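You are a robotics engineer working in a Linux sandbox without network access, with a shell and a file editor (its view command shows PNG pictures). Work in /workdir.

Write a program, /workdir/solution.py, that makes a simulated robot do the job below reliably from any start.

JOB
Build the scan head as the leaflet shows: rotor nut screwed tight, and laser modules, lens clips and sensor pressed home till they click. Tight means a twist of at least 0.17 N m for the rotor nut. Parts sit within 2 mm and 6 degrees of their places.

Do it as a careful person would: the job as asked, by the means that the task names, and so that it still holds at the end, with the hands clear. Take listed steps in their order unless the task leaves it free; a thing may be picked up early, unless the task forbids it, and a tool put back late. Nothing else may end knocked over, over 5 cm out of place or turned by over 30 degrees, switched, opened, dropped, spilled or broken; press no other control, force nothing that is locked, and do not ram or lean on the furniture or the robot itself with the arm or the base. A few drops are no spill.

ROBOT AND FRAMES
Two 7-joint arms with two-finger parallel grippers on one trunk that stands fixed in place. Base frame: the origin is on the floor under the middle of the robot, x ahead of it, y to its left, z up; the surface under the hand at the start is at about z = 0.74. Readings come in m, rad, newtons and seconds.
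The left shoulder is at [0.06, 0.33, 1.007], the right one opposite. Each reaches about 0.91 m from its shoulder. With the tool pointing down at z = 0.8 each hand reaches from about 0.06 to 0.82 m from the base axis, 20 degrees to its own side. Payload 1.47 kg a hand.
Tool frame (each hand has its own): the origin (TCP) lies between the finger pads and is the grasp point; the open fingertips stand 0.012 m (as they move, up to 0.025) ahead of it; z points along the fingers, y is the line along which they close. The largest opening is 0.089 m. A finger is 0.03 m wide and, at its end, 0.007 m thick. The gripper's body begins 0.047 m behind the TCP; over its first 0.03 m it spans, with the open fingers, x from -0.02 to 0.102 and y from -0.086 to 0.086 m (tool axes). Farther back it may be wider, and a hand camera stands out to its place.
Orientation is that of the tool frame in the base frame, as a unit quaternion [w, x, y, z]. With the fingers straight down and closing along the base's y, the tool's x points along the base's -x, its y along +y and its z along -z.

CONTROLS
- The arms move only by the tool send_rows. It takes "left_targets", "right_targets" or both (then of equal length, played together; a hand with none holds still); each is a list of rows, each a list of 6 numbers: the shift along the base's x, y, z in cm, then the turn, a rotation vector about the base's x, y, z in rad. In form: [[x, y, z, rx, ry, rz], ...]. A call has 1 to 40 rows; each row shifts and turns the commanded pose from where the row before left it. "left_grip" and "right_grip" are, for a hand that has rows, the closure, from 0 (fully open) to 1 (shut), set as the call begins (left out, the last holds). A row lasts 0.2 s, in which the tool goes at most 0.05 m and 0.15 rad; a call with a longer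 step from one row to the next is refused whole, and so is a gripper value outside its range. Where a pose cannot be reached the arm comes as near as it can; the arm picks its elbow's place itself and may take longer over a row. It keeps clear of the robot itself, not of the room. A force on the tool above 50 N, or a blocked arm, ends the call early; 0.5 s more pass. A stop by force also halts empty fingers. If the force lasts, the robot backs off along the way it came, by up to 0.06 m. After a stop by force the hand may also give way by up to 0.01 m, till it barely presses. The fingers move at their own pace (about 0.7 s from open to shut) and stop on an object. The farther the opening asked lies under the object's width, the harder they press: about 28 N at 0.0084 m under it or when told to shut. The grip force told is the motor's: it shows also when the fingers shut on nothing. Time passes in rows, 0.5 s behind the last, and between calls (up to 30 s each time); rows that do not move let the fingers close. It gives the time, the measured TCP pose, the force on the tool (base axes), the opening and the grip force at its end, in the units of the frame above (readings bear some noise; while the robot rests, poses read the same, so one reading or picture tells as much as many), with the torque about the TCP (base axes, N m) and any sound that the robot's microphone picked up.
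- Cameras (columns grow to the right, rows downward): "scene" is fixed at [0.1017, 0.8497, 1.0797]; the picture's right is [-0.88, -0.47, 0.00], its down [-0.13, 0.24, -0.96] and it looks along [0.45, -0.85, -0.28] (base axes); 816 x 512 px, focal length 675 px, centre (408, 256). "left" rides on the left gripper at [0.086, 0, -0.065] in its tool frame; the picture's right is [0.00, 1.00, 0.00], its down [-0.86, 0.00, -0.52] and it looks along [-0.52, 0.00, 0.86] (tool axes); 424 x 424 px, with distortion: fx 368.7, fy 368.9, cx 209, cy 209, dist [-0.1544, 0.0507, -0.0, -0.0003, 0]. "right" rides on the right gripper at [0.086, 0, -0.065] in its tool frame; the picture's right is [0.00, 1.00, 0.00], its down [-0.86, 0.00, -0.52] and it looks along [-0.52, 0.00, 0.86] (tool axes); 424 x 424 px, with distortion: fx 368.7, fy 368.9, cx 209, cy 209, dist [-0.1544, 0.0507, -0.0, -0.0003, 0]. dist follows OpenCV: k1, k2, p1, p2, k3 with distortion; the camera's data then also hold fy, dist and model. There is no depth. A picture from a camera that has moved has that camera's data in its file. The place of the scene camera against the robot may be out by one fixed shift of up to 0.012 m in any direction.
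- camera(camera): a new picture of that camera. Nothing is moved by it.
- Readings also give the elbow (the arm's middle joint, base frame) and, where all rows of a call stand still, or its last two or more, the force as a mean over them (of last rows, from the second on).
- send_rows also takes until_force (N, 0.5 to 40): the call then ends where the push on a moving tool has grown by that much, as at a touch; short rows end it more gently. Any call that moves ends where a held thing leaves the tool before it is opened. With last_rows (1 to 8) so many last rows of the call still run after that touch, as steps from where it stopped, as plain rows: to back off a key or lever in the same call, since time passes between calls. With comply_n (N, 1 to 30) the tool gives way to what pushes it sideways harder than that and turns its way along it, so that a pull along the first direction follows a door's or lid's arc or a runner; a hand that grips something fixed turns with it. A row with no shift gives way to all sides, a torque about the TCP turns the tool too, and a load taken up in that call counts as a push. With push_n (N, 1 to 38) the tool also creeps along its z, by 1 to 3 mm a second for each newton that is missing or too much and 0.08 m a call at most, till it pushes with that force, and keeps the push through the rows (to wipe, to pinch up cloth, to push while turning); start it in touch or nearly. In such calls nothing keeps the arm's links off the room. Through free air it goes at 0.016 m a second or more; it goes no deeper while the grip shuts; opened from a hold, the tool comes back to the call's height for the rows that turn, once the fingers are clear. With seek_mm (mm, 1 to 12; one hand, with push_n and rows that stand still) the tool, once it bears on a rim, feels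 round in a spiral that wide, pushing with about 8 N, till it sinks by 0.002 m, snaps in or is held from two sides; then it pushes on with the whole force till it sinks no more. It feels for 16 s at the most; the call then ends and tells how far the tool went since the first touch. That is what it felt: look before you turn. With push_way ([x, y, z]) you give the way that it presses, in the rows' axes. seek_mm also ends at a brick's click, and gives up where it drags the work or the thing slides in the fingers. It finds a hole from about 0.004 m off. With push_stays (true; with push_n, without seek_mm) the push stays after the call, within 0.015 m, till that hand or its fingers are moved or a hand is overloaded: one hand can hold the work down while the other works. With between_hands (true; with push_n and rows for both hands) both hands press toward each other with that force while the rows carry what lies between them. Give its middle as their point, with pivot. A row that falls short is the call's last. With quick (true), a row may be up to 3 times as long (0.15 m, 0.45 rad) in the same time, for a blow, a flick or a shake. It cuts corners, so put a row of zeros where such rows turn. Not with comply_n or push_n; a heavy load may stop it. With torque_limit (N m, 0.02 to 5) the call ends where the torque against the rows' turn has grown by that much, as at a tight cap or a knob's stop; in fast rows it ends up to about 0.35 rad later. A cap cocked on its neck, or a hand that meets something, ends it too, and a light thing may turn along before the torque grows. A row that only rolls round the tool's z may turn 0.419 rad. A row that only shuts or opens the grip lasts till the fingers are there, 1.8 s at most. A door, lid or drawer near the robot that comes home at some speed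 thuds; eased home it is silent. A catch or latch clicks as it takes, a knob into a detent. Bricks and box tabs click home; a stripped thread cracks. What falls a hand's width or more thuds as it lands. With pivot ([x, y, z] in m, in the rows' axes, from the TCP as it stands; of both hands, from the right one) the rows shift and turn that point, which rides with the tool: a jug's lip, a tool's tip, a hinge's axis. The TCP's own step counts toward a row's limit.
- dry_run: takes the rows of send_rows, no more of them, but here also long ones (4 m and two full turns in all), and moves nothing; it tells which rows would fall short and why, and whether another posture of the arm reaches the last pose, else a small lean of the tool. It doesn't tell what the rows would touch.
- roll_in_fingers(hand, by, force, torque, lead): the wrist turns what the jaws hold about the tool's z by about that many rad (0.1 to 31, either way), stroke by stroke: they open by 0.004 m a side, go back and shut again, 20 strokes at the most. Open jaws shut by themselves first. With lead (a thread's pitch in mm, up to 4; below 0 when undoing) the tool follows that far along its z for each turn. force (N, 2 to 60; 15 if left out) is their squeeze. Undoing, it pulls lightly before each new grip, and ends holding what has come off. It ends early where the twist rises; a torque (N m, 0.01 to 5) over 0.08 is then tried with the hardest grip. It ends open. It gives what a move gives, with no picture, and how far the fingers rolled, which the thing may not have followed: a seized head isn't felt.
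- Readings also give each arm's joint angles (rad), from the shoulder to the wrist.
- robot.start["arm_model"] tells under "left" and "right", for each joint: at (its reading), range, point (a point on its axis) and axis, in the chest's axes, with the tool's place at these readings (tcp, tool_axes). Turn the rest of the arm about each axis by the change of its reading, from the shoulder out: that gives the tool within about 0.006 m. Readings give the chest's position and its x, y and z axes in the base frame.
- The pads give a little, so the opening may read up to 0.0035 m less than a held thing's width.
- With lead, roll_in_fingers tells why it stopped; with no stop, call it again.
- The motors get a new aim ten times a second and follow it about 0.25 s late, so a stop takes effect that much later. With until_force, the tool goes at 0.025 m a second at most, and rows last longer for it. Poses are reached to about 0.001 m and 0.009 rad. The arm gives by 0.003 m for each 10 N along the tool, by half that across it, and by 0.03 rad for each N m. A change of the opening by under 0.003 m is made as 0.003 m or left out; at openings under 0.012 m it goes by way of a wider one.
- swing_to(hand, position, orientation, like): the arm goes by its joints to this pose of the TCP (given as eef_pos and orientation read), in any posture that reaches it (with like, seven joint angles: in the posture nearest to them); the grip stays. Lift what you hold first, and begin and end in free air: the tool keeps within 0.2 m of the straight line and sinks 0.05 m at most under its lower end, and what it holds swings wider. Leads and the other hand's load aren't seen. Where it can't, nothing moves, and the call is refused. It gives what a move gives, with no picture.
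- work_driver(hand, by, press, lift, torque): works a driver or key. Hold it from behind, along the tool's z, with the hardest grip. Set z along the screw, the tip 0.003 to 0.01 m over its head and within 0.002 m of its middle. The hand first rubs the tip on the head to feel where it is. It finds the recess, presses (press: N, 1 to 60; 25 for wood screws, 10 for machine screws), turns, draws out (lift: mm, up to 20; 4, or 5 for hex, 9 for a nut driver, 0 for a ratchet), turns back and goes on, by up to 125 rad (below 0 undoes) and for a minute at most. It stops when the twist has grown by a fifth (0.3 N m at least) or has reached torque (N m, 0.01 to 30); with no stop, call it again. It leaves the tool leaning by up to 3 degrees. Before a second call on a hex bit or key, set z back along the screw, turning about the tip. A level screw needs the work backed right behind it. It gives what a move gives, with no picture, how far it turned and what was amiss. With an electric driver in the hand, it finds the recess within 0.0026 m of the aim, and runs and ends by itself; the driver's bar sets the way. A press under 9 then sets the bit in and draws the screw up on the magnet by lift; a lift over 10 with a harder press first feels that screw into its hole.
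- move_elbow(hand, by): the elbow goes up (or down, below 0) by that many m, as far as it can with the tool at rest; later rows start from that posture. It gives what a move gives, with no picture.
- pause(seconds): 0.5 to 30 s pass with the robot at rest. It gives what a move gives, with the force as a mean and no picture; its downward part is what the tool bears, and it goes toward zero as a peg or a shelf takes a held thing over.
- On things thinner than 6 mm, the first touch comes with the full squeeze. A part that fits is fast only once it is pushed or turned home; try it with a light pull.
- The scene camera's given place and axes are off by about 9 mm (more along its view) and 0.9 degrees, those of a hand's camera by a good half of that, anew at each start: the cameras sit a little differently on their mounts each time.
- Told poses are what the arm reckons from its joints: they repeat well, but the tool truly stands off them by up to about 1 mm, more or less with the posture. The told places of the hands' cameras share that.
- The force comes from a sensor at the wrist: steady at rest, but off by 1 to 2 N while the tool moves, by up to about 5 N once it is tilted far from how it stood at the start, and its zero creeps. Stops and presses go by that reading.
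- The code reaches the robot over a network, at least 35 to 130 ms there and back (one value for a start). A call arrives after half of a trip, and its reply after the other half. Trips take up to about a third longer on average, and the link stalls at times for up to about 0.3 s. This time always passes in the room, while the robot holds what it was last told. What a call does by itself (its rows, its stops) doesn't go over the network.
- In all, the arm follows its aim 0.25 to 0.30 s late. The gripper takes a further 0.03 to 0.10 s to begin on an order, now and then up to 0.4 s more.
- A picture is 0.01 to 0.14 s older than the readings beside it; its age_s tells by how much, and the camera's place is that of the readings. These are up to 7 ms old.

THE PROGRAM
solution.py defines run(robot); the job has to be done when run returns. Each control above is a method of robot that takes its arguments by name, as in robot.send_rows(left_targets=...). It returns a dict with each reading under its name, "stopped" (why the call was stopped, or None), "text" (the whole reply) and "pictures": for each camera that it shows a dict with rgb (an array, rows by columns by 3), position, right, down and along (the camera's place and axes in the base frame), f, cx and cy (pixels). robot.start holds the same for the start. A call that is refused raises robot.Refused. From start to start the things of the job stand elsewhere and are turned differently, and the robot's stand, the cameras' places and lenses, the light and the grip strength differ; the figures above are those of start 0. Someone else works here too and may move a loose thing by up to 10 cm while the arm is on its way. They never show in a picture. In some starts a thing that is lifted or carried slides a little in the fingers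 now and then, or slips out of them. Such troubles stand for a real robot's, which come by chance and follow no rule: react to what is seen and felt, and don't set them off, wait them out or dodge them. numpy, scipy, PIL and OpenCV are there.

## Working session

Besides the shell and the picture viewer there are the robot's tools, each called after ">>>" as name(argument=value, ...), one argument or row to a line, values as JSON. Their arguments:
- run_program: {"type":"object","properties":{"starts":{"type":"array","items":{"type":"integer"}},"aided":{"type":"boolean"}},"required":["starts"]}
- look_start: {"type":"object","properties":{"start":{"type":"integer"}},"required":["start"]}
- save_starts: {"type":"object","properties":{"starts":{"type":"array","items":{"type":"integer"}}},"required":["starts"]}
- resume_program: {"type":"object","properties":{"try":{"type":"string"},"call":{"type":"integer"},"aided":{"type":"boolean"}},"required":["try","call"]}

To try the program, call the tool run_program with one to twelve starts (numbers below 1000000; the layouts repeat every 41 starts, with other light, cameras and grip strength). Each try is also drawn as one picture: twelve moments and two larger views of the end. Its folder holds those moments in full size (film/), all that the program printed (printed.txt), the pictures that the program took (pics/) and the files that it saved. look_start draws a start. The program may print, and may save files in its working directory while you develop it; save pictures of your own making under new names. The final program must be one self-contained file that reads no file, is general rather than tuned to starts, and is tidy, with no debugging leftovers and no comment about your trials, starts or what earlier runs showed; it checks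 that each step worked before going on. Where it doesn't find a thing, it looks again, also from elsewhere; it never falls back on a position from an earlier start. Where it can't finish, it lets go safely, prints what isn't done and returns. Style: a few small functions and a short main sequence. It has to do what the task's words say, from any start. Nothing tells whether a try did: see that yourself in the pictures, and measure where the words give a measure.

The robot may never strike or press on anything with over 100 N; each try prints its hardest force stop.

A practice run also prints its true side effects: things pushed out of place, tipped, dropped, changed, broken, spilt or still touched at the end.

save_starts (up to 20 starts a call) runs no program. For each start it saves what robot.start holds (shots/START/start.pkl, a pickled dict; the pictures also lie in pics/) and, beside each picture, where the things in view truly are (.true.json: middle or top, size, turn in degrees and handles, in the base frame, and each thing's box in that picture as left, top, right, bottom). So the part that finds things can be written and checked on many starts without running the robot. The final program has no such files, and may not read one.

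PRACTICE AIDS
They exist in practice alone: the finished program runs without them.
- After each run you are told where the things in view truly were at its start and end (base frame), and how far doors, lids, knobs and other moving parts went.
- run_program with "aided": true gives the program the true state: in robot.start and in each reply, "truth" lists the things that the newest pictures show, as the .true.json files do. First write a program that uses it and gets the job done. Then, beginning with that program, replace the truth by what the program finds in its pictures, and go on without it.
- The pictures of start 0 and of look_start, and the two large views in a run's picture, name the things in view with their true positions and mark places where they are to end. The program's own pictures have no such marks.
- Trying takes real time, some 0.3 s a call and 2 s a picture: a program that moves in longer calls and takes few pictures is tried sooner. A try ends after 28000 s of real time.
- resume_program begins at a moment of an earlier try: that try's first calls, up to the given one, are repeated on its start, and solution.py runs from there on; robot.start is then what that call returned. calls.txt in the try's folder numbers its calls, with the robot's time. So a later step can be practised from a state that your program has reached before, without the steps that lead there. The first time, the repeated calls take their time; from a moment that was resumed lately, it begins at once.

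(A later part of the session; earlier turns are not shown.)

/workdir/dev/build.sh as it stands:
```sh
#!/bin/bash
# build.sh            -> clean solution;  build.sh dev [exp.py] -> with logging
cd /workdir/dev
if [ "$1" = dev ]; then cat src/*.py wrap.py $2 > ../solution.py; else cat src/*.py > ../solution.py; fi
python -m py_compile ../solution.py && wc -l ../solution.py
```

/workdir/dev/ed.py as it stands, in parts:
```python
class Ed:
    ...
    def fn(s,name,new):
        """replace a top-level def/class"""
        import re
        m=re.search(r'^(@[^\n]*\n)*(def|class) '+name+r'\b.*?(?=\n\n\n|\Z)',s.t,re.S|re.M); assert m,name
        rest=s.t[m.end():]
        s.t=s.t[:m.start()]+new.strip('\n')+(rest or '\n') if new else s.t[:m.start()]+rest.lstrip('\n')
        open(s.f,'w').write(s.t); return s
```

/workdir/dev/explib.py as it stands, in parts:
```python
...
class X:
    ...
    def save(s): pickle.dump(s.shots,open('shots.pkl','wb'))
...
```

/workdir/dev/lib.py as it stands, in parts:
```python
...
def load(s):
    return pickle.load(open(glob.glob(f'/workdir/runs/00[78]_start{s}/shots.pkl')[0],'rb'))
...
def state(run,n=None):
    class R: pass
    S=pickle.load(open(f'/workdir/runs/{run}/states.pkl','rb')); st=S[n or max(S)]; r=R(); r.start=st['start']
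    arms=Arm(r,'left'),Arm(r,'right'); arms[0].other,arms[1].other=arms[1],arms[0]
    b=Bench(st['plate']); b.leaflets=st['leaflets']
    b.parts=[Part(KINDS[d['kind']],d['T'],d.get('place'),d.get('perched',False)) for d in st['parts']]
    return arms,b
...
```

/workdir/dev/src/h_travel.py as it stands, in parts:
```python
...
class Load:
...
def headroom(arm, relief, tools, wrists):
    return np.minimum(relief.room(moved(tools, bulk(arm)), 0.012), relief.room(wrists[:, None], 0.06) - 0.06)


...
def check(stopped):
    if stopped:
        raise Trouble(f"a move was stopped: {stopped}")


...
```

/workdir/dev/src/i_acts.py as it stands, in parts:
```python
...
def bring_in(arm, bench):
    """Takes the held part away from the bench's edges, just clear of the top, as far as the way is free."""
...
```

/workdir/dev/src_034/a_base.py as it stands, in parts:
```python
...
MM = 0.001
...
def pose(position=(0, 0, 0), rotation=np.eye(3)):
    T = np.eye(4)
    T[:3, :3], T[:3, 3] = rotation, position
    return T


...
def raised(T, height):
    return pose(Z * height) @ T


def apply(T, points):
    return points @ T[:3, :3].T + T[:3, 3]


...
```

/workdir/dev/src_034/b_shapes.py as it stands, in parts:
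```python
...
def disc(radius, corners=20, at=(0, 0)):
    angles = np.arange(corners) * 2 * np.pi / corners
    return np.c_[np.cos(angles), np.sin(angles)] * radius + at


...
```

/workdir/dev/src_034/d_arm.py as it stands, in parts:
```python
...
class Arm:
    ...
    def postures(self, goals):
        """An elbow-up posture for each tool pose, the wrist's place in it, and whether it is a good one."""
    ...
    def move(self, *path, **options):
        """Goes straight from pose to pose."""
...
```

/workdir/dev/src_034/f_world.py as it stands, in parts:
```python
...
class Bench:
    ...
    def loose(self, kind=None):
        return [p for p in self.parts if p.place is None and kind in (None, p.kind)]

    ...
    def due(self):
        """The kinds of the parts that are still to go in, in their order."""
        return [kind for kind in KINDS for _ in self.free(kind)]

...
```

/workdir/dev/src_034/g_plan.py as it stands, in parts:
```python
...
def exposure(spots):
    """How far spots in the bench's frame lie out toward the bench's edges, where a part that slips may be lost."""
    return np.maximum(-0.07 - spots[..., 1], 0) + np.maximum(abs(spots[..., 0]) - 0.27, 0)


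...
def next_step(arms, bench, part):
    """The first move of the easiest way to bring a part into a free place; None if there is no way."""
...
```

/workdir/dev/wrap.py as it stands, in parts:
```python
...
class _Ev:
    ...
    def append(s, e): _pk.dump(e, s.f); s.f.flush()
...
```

View /workdir/pics/a.png

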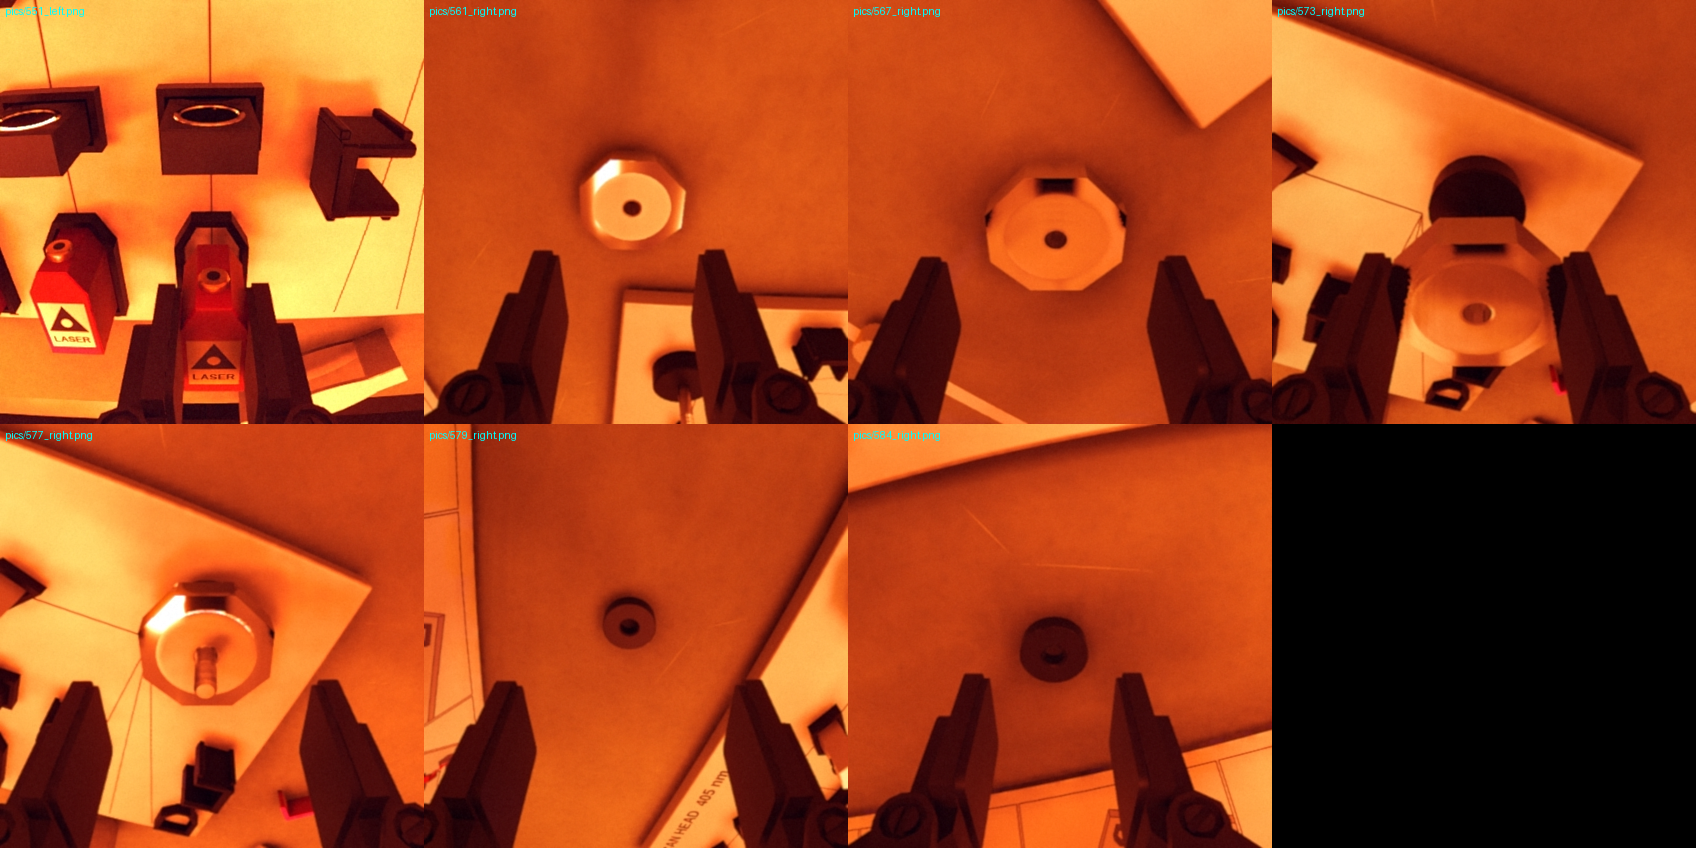

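```bash
cd /workdir/runs/034_start94; python - <<'E'
import glob,json,re
from PIL import Image, ImageDraw
num=lambda f:int(re.findall(r'/(\d+)_',f)[0])
fs=sorted([f for f in glob.glob('pics/*.png') if num(f)>0], key=num)
cams=[int(l.split()[0]) for l in open('calls.txt') if 'camera' in l]
print(len(fs),len(cams))
sel=[(f,c) for f,c in zip(fs,cams) if 560<=c<=592]
W=Image.new('RGB',(424*4,424*2))
for i,(f,c) in enumerate(sel[:8]):
    j=json.load(open(f[:-4]+'.json')); print(f,c,j['position'],j['along'],j['right'])
    im=Image.open(f).convert('RGB'); ImageDraw.Draw(im).text((5,5),f'{f} call {c}',fill=(0,255,255)); W.paste(im,(i%4*424,i//4*424))
W.save('/workdir/pics/a.png')
E
```

```text
452 452
pics/621_right.png 564 [0.4399, -0.1087, 0.9147] [-0.5077, 0.0875, -0.857] [-0.1643, -0.9864, -0.0034]
pics/629_left.png 572 [0.3885, -0.1644, 0.8747] [-0.2708, 0.4379, -0.8572] [-0.8518, -0.5238, 0.0015]
pics/637_left.png 580 [0.2792, -0.1292, 1.0066] [0.2516, 0.1462, -0.9567] [-0.4996, 0.8662, 0.001]
pics/643_right.png 585 [0.306, -0.1568, 1.0067] [0.1456, 0.2472, -0.958] [-0.8648, 0.502, -0.0019]
pics/645_right.png 587 [0.4064, -0.1294, 1.0062] [-0.2528, 0.1402, -0.9573] [-0.4979, -0.8672, 0.0045]
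pics/647_right.png 589 [0.3785, -0.0293, 1.0066] [-0.1458, -0.2529, -0.9564] [0.8654, -0.5013, 0.0006]
pics/650_right.png 592 [0.4231, 0.1133, 1.0099] [0.2579, -0.448, -0.856] [0.867, 0.4983, 0.0005]
```

View /workdir/pics/a.png

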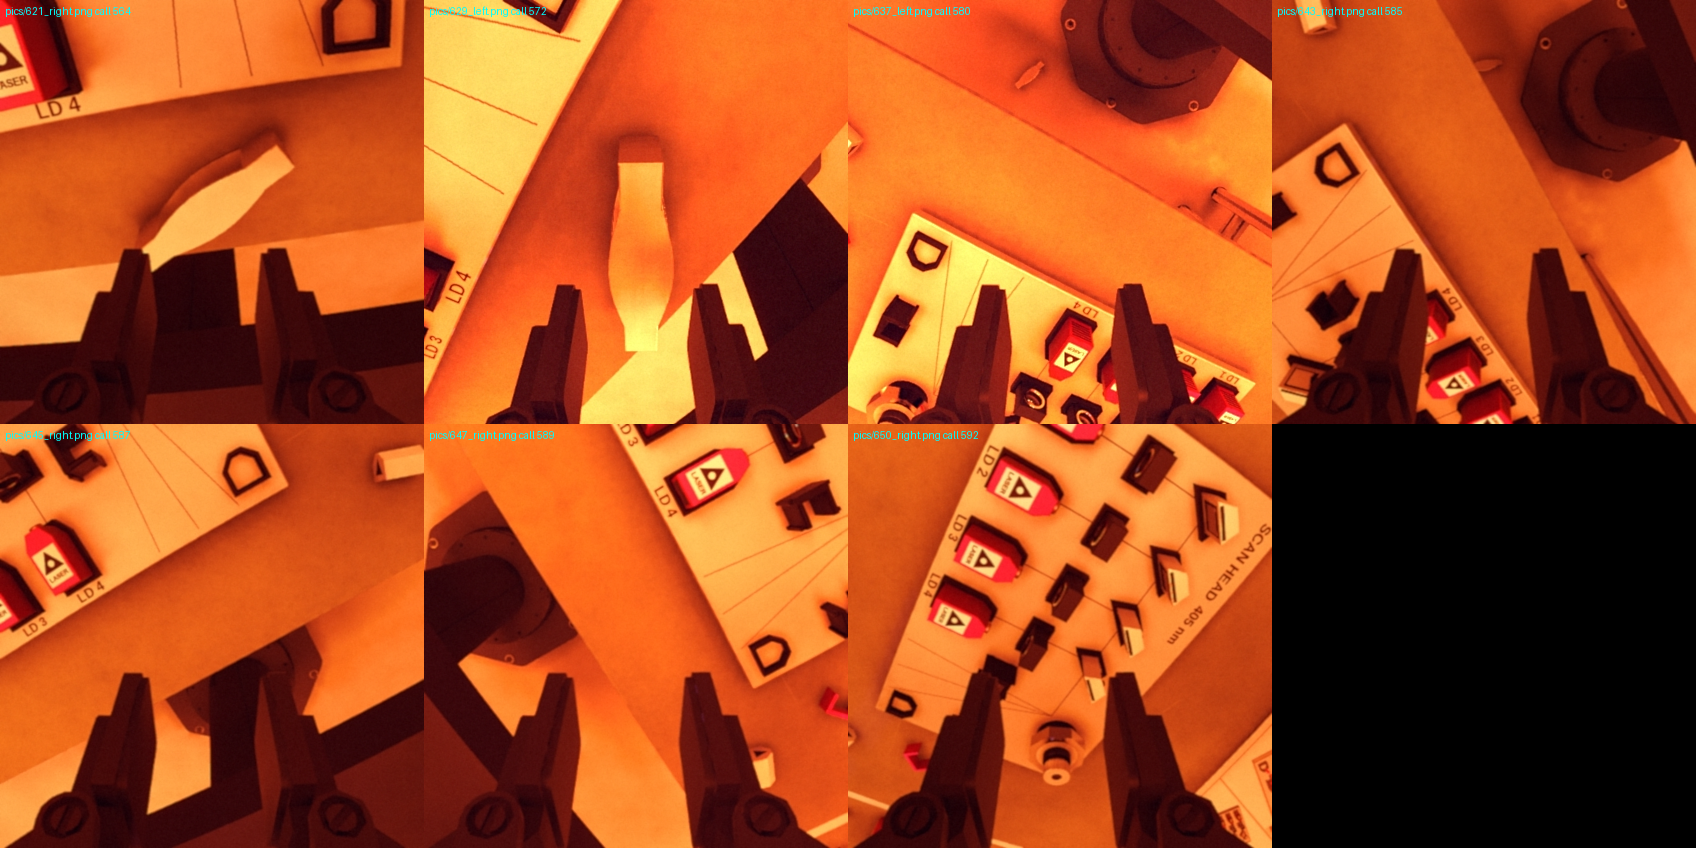

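```bash
cd /workdir/dev; . ./env.sh; cat src/f_world.py | sed -n 1,140p; grep -n "def state" -A14 lib.py; ls -d /workdir/runs/*_start53 /workdir/runs/*_start12; grep -h "STOP.*left the\|STOP.*leaves\|STOP.*held" /workdir/runs/03[0-3]_start*/log.txt | grep -v "held from two\|still held" | cut -c1-150 | head -40
```

```text
# ---------------------------------------------------------------- what is where

@dataclass(eq=False)
class Part:
    kind: Kind
    T: np.ndarray
    place: int = None      # which of its kind's places it has been put in
    perched: bool = False  # whether it may lie askew, or on something

    @property
    def middle(self):
        return apply(self.T, self.kind.middle)

    def whole_in(self, view):
        return view.shows(apply(self.T, self.kind.body), view.open).all()

    def clashes(self, other):
        return self.kind.holds_point(self.T, other.middle) or other.kind.holds_point(other.T, self.middle)


class Bench:
    """The plate, the leaflet and the parts, as last seen."""

    def __init__(self, plate):
        self.plate, self.parts = plate, []
        self.frame = plate                         # where the plate first stood: the furniture goes by it
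        self.lost, self.blanks = plate[:3, 3], []  # where a part last went missing; where a close look found none
        self.upset, self.jolted = False, []        # whether any may have fallen; those in place that it may have hit
        self.leaflets = [plate @ seat(x, 200) for x in (-130, 130)]  # anywhere here, till it has been seen

    def scene(self, without=None):
        return [(BASE_PLATE, self.plate)] + [(p.kind.model, p.T) for p in self.parts if p is not without]

    def furniture(self):
        return [(FURNITURE, self.frame)] + [(LEAFLET, T) for T in self.leaflets]

    def relief(self, without=None):
        return Relief(self.scene(without) + self.furniture())

    def loose(self, kind=None):
        return [p for p in self.parts if p.place is None and kind in (None, p.kind)]

    def surplus(self, kind):
        return sum(p.kind is kind for p in self.parts) - len(kind.seats)

    def free(self, kind):
        """The numbers of a kind's places that are still empty."""
        return [i for i in range(len(kind.seats)) if not any(p.kind is kind and p.place == i for p in self.parts)]

    def due(self):
        """The kinds of the parts that are still to go in, in their order."""
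        return [kind for kind in KINDS for _ in self.free(kind)]

    def near(self, spot, distance):
        return [p for p in self.parts if norm((p.middle - spot)[:2]) < distance]

    def covers(self, spot):
        """Whether a spot is over the bench, rather than past its front edge or among the work beside this."""
        x, y, _ = apply(inv(self.frame), spot)
        if x < -0.4:  # the next table
            return y > -0.28 and x > (-0.445 if -0.05 < y < 0.18 else -0.53)
        return y > -0.2 and x < 0.5

    def admits(self, part, old=None):
        """Whether a part can be where it seems to be."""
        return (self.covers(part.middle) and apply(part.T, part.kind.body)[:, 2].min() > BENCH_Z - 5 * MM
                and not any(part.clashes(other) for other in self.parts if other is not old))

    def notice(self, view, without=None):
        """Brings the loose parts up to date with a picture, and adds those that are new in it."""
        for part in self.loose():
            if part is not without and not part.perched and part.whole_in(view):
                found = fit(part.kind.model, part.T, [view], self.scene(part), RESTING, (4, 3, 2))
                if found.expected > 20 and found.share < 0.4:
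                    self.identify(view, part.middle, part.kind.colours, part)
        for spot, colour in blots(view, self.scene() + self.furniture()):
            if self.covers(spot) and not self.near(spot, 0.022):
                self.identify(view, spot, {colour})

    def identify(self, view, spot, colours, old=None):
        """Notes the part that a picture shows at a spot, in place of the old note."""
        for guess in guesses(view, spot, coloured(colours), self.scene(old), self.upset)[:1]:
            part = Part(guess.kind, guess.T)
            needed = SURE + 0.7 * sum(norm(part.middle - blank) < 0.025 for blank in self.blanks)
            if part.whole_in(view) and guess.evidence > needed and self.admits(part, old):
                self.parts = [p for p in self.parts if p is not old] + [part]

    def lose(self, part):
        self.parts.remove(part)
        self.lost = part.middle


class Relief:
    """How high things stand over each spot of the bench."""
    CORNER, STEP, SHAPE = np.array([0, -0.9]), 1.5 * MM, (1200, 800)

    def __init__(self, scene):
        self.maps = {0: np.full(self.SHAPE, BENCH_Z, np.float32)}
        hulls = [apply(T, corners) for model, T in scene for corners in model.hulls]
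        for corners in sorted(hulls, key=lambda corners: corners[:, 2].max()):
            cv2.fillConvexPoly(self.maps[0], cv2.convexHull(self.cells(corners)), corners[:, 2].max())

    def cells(self, points):
        return ((points[..., :2] - self.CORNER) / self.STEP + 0.5).astype(np.int32)

    def room(self, points, margin):
        """The least height of each set of points over whatever stands within the margin of them."""
        if margin not in self.maps:
            size = 2 * round(margin / self.STEP) + 1
            shape = cv2.MORPH_ELLIPSE if size < 20 else cv2.MORPH_RECT
            self.maps[margin] = cv2.dilate(self.maps[0], cv2.getStructuringElement(shape, (size, size)))
        u, v = np.moveaxis(self.cells(points), -1, 0)
        under = self.maps[margin][v.clip(0, self.SHAPE[0] - 1), u.clip(0, self.SHAPE[1] - 1)]
        return (points[..., 2] - under).min(-1)
38:def state(run,n=None):
39-    class R: pass
40-    S=pickle.load(open(f'/workdir/runs/{run}/states.pkl','rb')); st=S[n or max(S)]; r=R(); r.start=st['start']
41-    arms=Arm(r,'left'),Arm(r,'right'); arms[0].other,arms[1].other=arms[1],arms[0]
42-    b=Bench(st['plate']); b.leaflets=st['leaflets']
43-    b.parts=[Part(KINDS[d['kind']],d['T'],d.get('place'),d.get('perched',False)) for d in st['parts']]
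44-    return arms,b
45-def topview(b,win=(0.25,0.9,-0.5,0.55),z=1.4):
46-    r=b.relief(); im=cv2.applyColorMap((np.clip((r.maps[0]-BENCH_Z)/0.06,0,1)**0.6*255).astype('u1'),cv2.COLORMAP_VIRIDIS)[...,::-1]
47-    (u0,v0),(u1,v1)=r.cells(np.array([win[::2],win[1::2]])); im=np.ascontiguousarray(im[v0:v1,u0:u1].transpose(1,0,2)[::-1,::-1]); return cv2.resize(im,None,fx=z,fy=z,interpolation=cv2.INTER_NEAREST)
/workdir/runs/022_start12
/workdir/runs/028_start53
/workdir/runs/029_start53
   #424 swin r 0  t=884 p=[414.6 232.4 853.9] F=[ 0.4 -1.  -0.2] M=[0.13 0.04 0.08] w=0.0 STOP the held thing left the tool 
    #602 send r 1  t=1369 p=[ 562.2 -124.9  859.1] F=[ 0.2 -1.1 -0.3] M=[0.17 0.04 0.02] w=0.0 STOP the held thing left the tool 
   #279 send l 2  t=580 p=[692.3 110.4 818.7] F=[0.4 0.  0.2] M=[0.   0.07 0.  ] w=0.0 STOP the held thing left the tool 
   #351 swin l 0  t=769 p=[484.6 -21.  851.4] F=[ 0.  -0.3  0. ] M=[-0.01  0.02  0.  ] w=0.0 STOP the held thing left the tool 
   #297 send l 4  t=588 p=[489.7 132.4 907.3] F=[ 0.4  0.7 -0.6] M=[-0.07  0.04  0.  ] w=0.0 STOP the held thing left the tool 
   #415 swin l 0  t=873 p=[435.3 102.8 851.6] F=[ 0.1 -0.1  0.4] M=[-0.01  0.02  0.01] w=0.0 STOP the held thing left the tool 
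   #674 swin r 0  t=1618 p=[ 543.1 -219.1  817.7] F=[-0.1  0.5 -1.1] M=[-0.07 -0.04 -0.02] w=0.0 STOP the held thing left the tool 
   #269 swin l 0  t=607 p=[425.2 217.9 830. ] F=[ 0.  -0.1  0.1] M=[0.03 0.   0.  ] w=0.0 STOP the held thing left the tool 
   #332 swin r 0  t=767 p=[443.5 225.3 835.2] F=[0.3 0.6 0.3] M=[-0.03  0.08 -0.03] w=0.0 STOP the held thing left the tool 
   #449 swin l 0  t=1130 p=[435.3 252.6 826.5] F=[-0.3  0.3  0. ] M=[-0.03 -0.02  0.  ] w=0.0 STOP the held thing left the tool 
   #215 swin l 0  t=469 p=[736.3 243.  848.8] F=[-0.3  1.2 -1.4] M=[-0.08 -0.02  0.02] w=0.0 STOP the held thing left the tool 
   #322 send l 3  t=719 p=[563.  240.7 881.7] F=[0.7 0.1 0. ] M=[-0.01  0.06 -0.03] w=0.0 STOP the held thing left the tool 
    #442 swin l 0  t=1055 p=[570.7 235.3 825.6] F=[ 0.4  0.2 -0.4] M=[-0.01  0.04  0.03] w=0.0 STOP the held thing left the tool 
   #604 send r 3  t=1443 p=[ 607.  -255.3  856. ] F=[ 0.2 -0.5  0.6] M=[0.07 0.   0.  ] w=0.0 STOP the held thing left the tool 
   #172 swin l 0  t=365 p=[372.2 -50.3 831. ] F=[ 0.2  0.3 -0.1] M=[-0.06  0.02  0.01] w=0.0 STOP the held thing left the tool 
   #359 send l 3  t=785 p=[427.5 164.1 866.8] F=[-0.1  1.  -0.1] M=[-0.12 -0.02 -0.01] w=0.0 STOP the held thing left the tool 
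   #690 send r 2  t=1650 p=[ 390.  -405.1  839.7] F=[-0.1 -0.3  0.5] M=[0.01 0.04 0.02] w=0.0 STOP the held thing left the tool 
   #426 swin l 0  t=928 p=[532.   14.9 850.3] F=[ 0.4  0.3 -0.1] M=[-0.03  0.06 -0.01] w=0.0 STOP the held thing left the tool 
   #635 swin l 0  t=1426 p=[480.5 148.7 842. ] F=[0.5 0.5 0.6] M=[-0.04  0.08  0.  ] w=0.0 STOP the held thing left the tool 
   #777 send r 3  t=1879 p=[ 749.1 -230.3  865.2] F=[-1.  -1.6 -0.6] M=[ 0.28 -0.16 -0.04] w=0.0 STOP the held thing left the tool 
   #338 send r 3  t=720 p=[538.1 118.4 877. ] F=[-1.   0.3  0.1] M=[-0.01 -0.06  0.06] w=0.0 STOP the held thing left the tool 
   #375 swin l 0  t=829 p=[442.2 100.7 819.3] F=[0.2 0.1 0.1] M=[-0.01  0.01  0.  ] w=0.0 STOP the held thing left the tool 
   #441 send l 2  t=988 p=[438.7  94.5 841.9] F=[ 0.1 -0.5 -0.1] M=[ 0.08  0.01 -0.02] w=0.0 STOP the held thing left the tool 
   #495 send r 2 {'until_force': 8} t=1125 p=[502.3 115.  797.1] F=[-1.2 -0.5  0.6] M=[0.06 0.   0.11] w=0.0 STOP the held thing left the tool 
   #686 swin l 0  t=1525 p=[ 429.  -136.2  849.2] F=[-0.3 -0.1  0. ] M=[ 0.02 -0.05 -0.01] w=0.0 STOP the held thing left the tool 
   #443 swin r 0  t=936 p=[527.8  85.6 827.7] F=[ 0.3 -0.2 -0.4] M=[ 0.03  0.04 -0.04] w=0.0 STOP the held thing left the tool 
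   #254 swin l 0  t=482 p=[385.4  87.3 819.1] F=[ 0.5 -0.3  0. ] M=[0.05 0.07 0.01] w=0.0 STOP the held thing left the tool 
   #567 send r 3  t=1315 p=[ 606.5 -449.8  865. ] F=[ 0.2 -0.2  0.2] M=[0.02 0.02 0.  ] w=0.0 STOP the held thing left the tool 
   #678 swin r 0  t=1576 p=[ 493.9 -422.6  846.3] F=[-0.2 -0.2  0. ] M=[ 0.05 -0.01  0.01] w=0.0 STOP the held thing left the tool 
   #735 swin r 0  t=1679 p=[ 446.8 -423.8  822.5] F=[ 0.3 -0.3 -0.3] M=[ 0.01  0.05 -0.02] w=0.0 STOP the held thing left the tool 
```

```bash
cd /workdir/dev; . ./env.sh
cat > /tmp/e.py <<'E'
from ed import Ed
Ed('src/i_acts.py').fn('bring_in','''def bring_in(arm, bench):
    """Takes the held part away from the bench's edges as far as the way is free: just clear of the top, then
    just clear of the plate."""
    part, level, relief = arm.load.part, arm.aim[2, 3], bench.relief(arm.load.part)
    shifts = (np.insert(disc(0.11, 16), 2, 0, axis=1)[:, None] * np.linspace(0, 1, 12)[:, None]).reshape(-1, 3)
    for lift, clearance, worthwhile in ((6 * MM, 2 * MM, 0.012), (23 * MM, 9 * MM, 0.025)):
        start = raised(arm.aim, level + lift - arm.aim[2, 3])
        tools = np.array([pose(shift) @ start for shift in shifts])
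        _, wrists, good = arm.postures(tools)
        good &= headroom(arm, relief, tools, wrists) > clearance
        spots = apply(inv(bench.frame) @ start @ arm.load.T, part.kind.middle) + shifts @ bench.frame[:3, :3]
        risks = exposure(spots) + 0.2 * norm(shifts, axis=1)
        gains = (risks[0] - risks) * good.reshape(16, 12).cumprod(1).ravel()
        if gains.max() > worthwhile:
            check(arm.move(start, tools[gains.argmax()], until_force=8))
''')
E
PYTHONPATH=. python /tmp/e.py; head -12 lib.py; cat env.sh
cat > /tmp/t.py <<'E'
from lib import *
import glob,os,time
def trial(run,n,show=False):
    arms,b=state(run,n)
    if not b.due(): return
    kind=b.due()[0]
    for part in b.loose(kind):
        e=exposure(apply(inv(b.frame),part.middle))
        if e<0.02: continue
        st=next_step(arms,b,part)
        if not st: continue
        arm=st.arm; arm.aim=part.T@st.hold.G; arm.load=Load(part,st.hold,inv(st.hold.G)); arm.reply=dict(arm.reply); arm.reply[arm.side+'_width']=st.hold.width
        moves=[]; z0=arm.aim[:3,3].copy()
        def mv(*p,**k): moves.append(((p[-1][:3,3]-z0)*1e3).round()); arm.aim=p[-1]
        arm.move=mv; bring_in(arm,b); 
        e2=exposure(apply(inv(b.frame)@arm.aim@arm.load.T,kind.middle)); arm.load=None
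        print(run,n,kind.name,arm.side,(apply(inv(b.frame),part.middle)*1e3).round(),f'{e*1e3:.0f}->{e2*1e3:.0f}',*moves,flush=True)
for run in ['029_start53','028_start53','033_start84','033_start85','033_start87','032_start79']:
    try: S=pickle.load(open(f'/workdir/runs/{run}/states.pkl','rb'))
    except Exception as x: print(run,x); continue
    seen=set()
    for n in sorted(S):
        k=sum(d.get('place') is not None for d in S[n]['parts'])
        if k in (0,4,8,12,13,14,15,16,18) and k not in seen: seen.add(k); trial(run,n)
E
timeout 200 env PYTHONPATH=. python /tmp/t.py
```

```text
import glob,pickle,time,sys,os
exec(''.join(open(f).read() for f in sorted(glob.glob('/workdir/dev/src/[a-y]_*.py'))))
from mont import mont
np.set_printoptions(precision=2,suppress=True,linewidth=180)
def load(s):
    return pickle.load(open(glob.glob(f'/workdir/runs/00[78]_start{s}/shots.pkl')[0],'rb'))
def draw(v,scene,z=2,win=None,colour=(0,255,255)):
    im=cv2.resize(np.clip(v.rgb,0,255).astype('u1'),None,fx=z,fy=z,interpolation=cv2.INTER_CUBIC)
    for i,(m,T) in enumerate(scene):
        P=apply(T,v.edges(m,T,scene[:i]+scene[i+1:])[0])
        for u in (v.project(P)+0.5)*z-0.5: cv2.circle(im,tuple(np.round(u*16).astype(int)),10,colour,-1,cv2.LINE_AA,4)
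    if win is not None:
export OPENBLAS_NUM_THREADS=1 MALLOC_TRIM_THRESHOLD_=1000000000 MALLOC_MMAP_THRESHOLD_=1000000000
Traceback (most recent call last):
  File "/tmp/t.py", line 1, in <module>
    from lib import *
  File "/workdir/dev/lib.py", line 2, in <module>
    exec(''.join(open(f).read() for f in sorted(glob.glob('/workdir/dev/src/[a-y]_*.py'))))
    ~~~~^^^^^^^^^^^^^^^^^^^^^^^^^^^^^^^^^^^^^^^^^^^^^^^^^^^^^^^^^^^^^^^^^^^^^^^^^^^^^^^^^^^
  File "<string>", line 12, in <module>
ModuleNotFoundError: No module named 'cv2'
```

```bash
cd /workdir/dev; . ./env.sh; timeout 200 python - < /tmp/t.py
```

```text
029_start53 45 beam mirror left [ -23. -160.    4.] 90->60 [30.  0.  6.]
029_start53 45 beam mirror left [-356.  154.    4.] 86->16 [  0. -70.   6.]
028_start53 45 beam mirror left [ -23. -160.    4.] 90->60 [30.  0.  6.]
028_start53 45 beam mirror left [-356.  154.    4.] 86->16 [  0. -70.   6.]
028_start53 179 laser module left [-328.   16.   -3.] 58->0 [  0. -60.   6.]
028_start53 179 laser module right [-341.  -88.   -3.] 89->1 [ 71. -71.   6.]
028_start53 179 laser module left [-253.  -98.   -3.] 28->0 [30.  0.  6.]
028_start53 519 rotor nut right [335.  96.  -5.] 65->0 [ 0. 70.  6.]
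028_start53 538 long scan lens left [  71. -158.   -0.] 88->28 [60.  0. 23.]
028_start53 559 lens clip right [ 395. -112.   -6.] 167->57 [  0. 110.   6.]
028_start53 732 sensor right [ 240. -128.   -4.] 58->0 [20.  0.  6.] [60.  0. 23.]
033_start84 44 beam mirror left [-338.   -7.    3.] 68->0 [ 71. -71.   6.]
033_start84 149 collimator lens left [-303. -168.    2.] 130->62 [ 35. -35.   6.]
033_start84 149 collimator lens left [-306.  -81.    2.] 47->0 [ 15. -37.   6.]
033_start84 234 laser module left [-395.   96.   -4.] 125->42 [-34. -83.   6.]
033_start84 234 laser module left [-224. -154.   -4.] 84->34 [50.  0.  6.]
033_start84 480 polygon mirror right [ 229. -106.   -7.] 36->0 [40.  0.  6.]
033_start84 502 clamp ring right [309. -55. -10.] 39->0 [ 0. 40.  6.]
033_start84 519 rotor nut right [ 327. -151.   -6.] 138->3 [78. 78.  6.]
033_start84 539 long scan lens right [298.  46.  -1.] 28->0 [-11.  28.   6.]
033_start84 555 lens clip right [  43. -147.   -7.] 77->35 [ 42. -42.  23.]
033_start85 44 beam mirror left [ -83. -160.    4.] 90->60 [30.  0.  6.]
033_start85 44 beam mirror left [-383.  112.    4.] 113->0 [-49. -49.   6.] [ -23. -114.   23.]
033_start85 152 collimator lens left [-315.  116.    3.] 45->0 [-19. -46.   6.]
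033_start85 152 collimator lens left [-296.   29.    3.] 26->0 [-11. -28.   6.]
033_start85 152 collimator lens right [-153. -147.    3.] 77->57 [20.  0.  6.]
033_start85 226 laser module left [-218. -110.   -3.] 40->0 [40.  0.  6.]
033_start85 226 laser module left [-318.  -67.   -3.] 48->0 [  0. -50.   6.]
033_start85 226 laser module left [-305.  232.   -3.] 35->0 [-15. -37.   6.]
033_start85 457 polygon mirror right [344. 108.  -7.] 74->19 [-23.  55.   6.]
033_start85 495 rotor nut left [ 286. -165.   -5.] 111->111
033_start85 519 long scan lens right [ 250. -100.   -0.] 30->0 [30.  0.  6.]
033_start85 540 lens clip right [ 172. -157.   -6.] 87->10 [ 78. -78.   6.]
033_start85 631 sensor right [ 337. -133.   -4.] 130->0 [71. 71.  6.]
033_start87 80 beam mirror left [-239. -117.    3.] 47->0 [ 49. -49.   6.]
033_start87 175 collimator lens left [-328.  109.    3.] 58->0 [  0. -60.   6.]
033_start87 175 collimator lens left [-292. -110.    3.] 62->28 [ 11. -28.   6.]
033_start87 243 laser module left [  14. -152.   -4.] 82->82
033_start87 243 laser module left [-315. -161.   -3.] 136->42 [ 49. -49.   6.]
033_start87 243 laser module left [-344.  -12.   -4.] 74->0 [ 31. -74.   6.]
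033_start87 500 polygon mirror right [ 213. -154.   -8.] 84->54 [30.  0.  6.]
033_start87 573 lens clip right [316. 233.  -7.] 46->0 [-19.  46.   6.]
032_start79 80 beam mirror right [ -40. -162.    3.] 92->55 [37. 15.  6.]
032_start79 80 beam mirror left [-330.  181.    3.] 60->60
032_start79 204 collimator lens left [-166. -158.    2.] 88->68 [20.  0.  6.]
032_start79 301 laser module right [-110. -151.   -4.] 81->81
032_start79 301 laser module left [-205. -106.   -4.] 36->0 [40.  0.  6.]
032_start79 301 laser module left [-248. -170.   -3.] 100->0 [21. 21.  6.] [101.  21.  23.]
032_start79 698 polygon mirror right [398. 132.  -8.] 128->27 [-42. 102.   6.]
032_start79 748 rotor nut right [ 263. -130.   -6.] 60->0 [60.  0.  6.]
032_start79 845 lens clip right [  36. -143.   -7.] 73->16 [ 57. -57.  23.]
032_start79 845 lens clip right [294. -12.  -7.] 24->0 [11. 28.  6.]
```

```bash
cd /workdir/dev; . ./env.sh; ./build.sh; grep -n -i "start [0-9]\|trial\|debug\|earlier\|layout\|todo\|truth\|run [0-9]" ../solution.py; awk 'length>120' ../solution.py | wc -l; python - <<'E'
import ast,re
src=open('/workdir/solution.py').read(); t=ast.parse(src)
names=[n.name for n in ast.walk(t) if isinstance(n,(ast.FunctionDef,ast.ClassDef))]+[x.id for n in t.body if isinstance(n,ast.Assign) for tt in n.targets for x in ast.walk(tt) if isinstance(x,ast.Name)]+[a.asname or a.name for n in t.body if isinstance(n,(ast.Import,ast.ImportFrom)) for a in n.names]
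print('unused',[n for n in set(names) if len(re.findall(r'\b'+n+r'\b',src))<2])
E
grep -n "# " ../solution.py | grep -v "# ----" | sed -E 's/^[0-9]+:.*# //' | tr '\n' ';' | cut -c1-5000; cp -r src src_035
```

```text
1647 ../solution.py
0
unused ['run', '__post_init__']
colour under the room's amber light: of a side, and of a top;axes for an outline that is drawn in x and z;mm that a flat mark stands out;those that stand out on the bench;what the fingers meet;what only shows;its places on the plate;how many turns about z look the same;the directions that are up when it is laid out;others that can be up after a fall;lines to shut the fingers along, those good for fitting first;how many of the grips are good for fitting;mm of its foot that the fingers leave free while fitting;mm above its place at which it meets the rim or the shaft;the leaflet's order;these only stand in their sockets;what stands fixed round the plate: a tray, a rig, another leaflet, the next table's work;knuckles;body;camera;wrist;evens out the light and the colour cast;the covariance of a nudge to T;how many edge points should show;the share of them that does;rad that each joint keeps off its limits;postures that have just failed;the upper arm doesn't roll;spots all over the bench;tape, seams;evidence from which a guess is believed;a shift up or down shows as a level one does;which of its kind's places it has been put in;whether it may lie askew, or on something;where the plate first stood: the furniture goes by it;where a part last went missing; where a close look found none;whether any may have fallen; those in place that it may have hit;anywhere here, till it has been seen;the next table;the tool's pose in the part's frame;between an open finger and the part;how much wider the fingers may stay;mm of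 the fingertips from the part's middle: aside, ahead;where the part is to go;which of its places that is; None for a spot on the bench;its emitter gives a poor hold;it couldn't be set down so;rad a joint in one swing;the part's pose in the tool frame;a far spot is seen only at a slant;s on the robot's clock, after which nothing is looked for or tried over again;one that lies tells most from the side of its top;mm a turn; how far it is screwed down; N m;in doubt, till it is in the hand;the fingertips may have met the bench, and given way;a jolt of the arm can feel like a touch;else it is cocked;it may have slid down in the fingers by so much;it may jam on its way;any that were knocked out of place;
```

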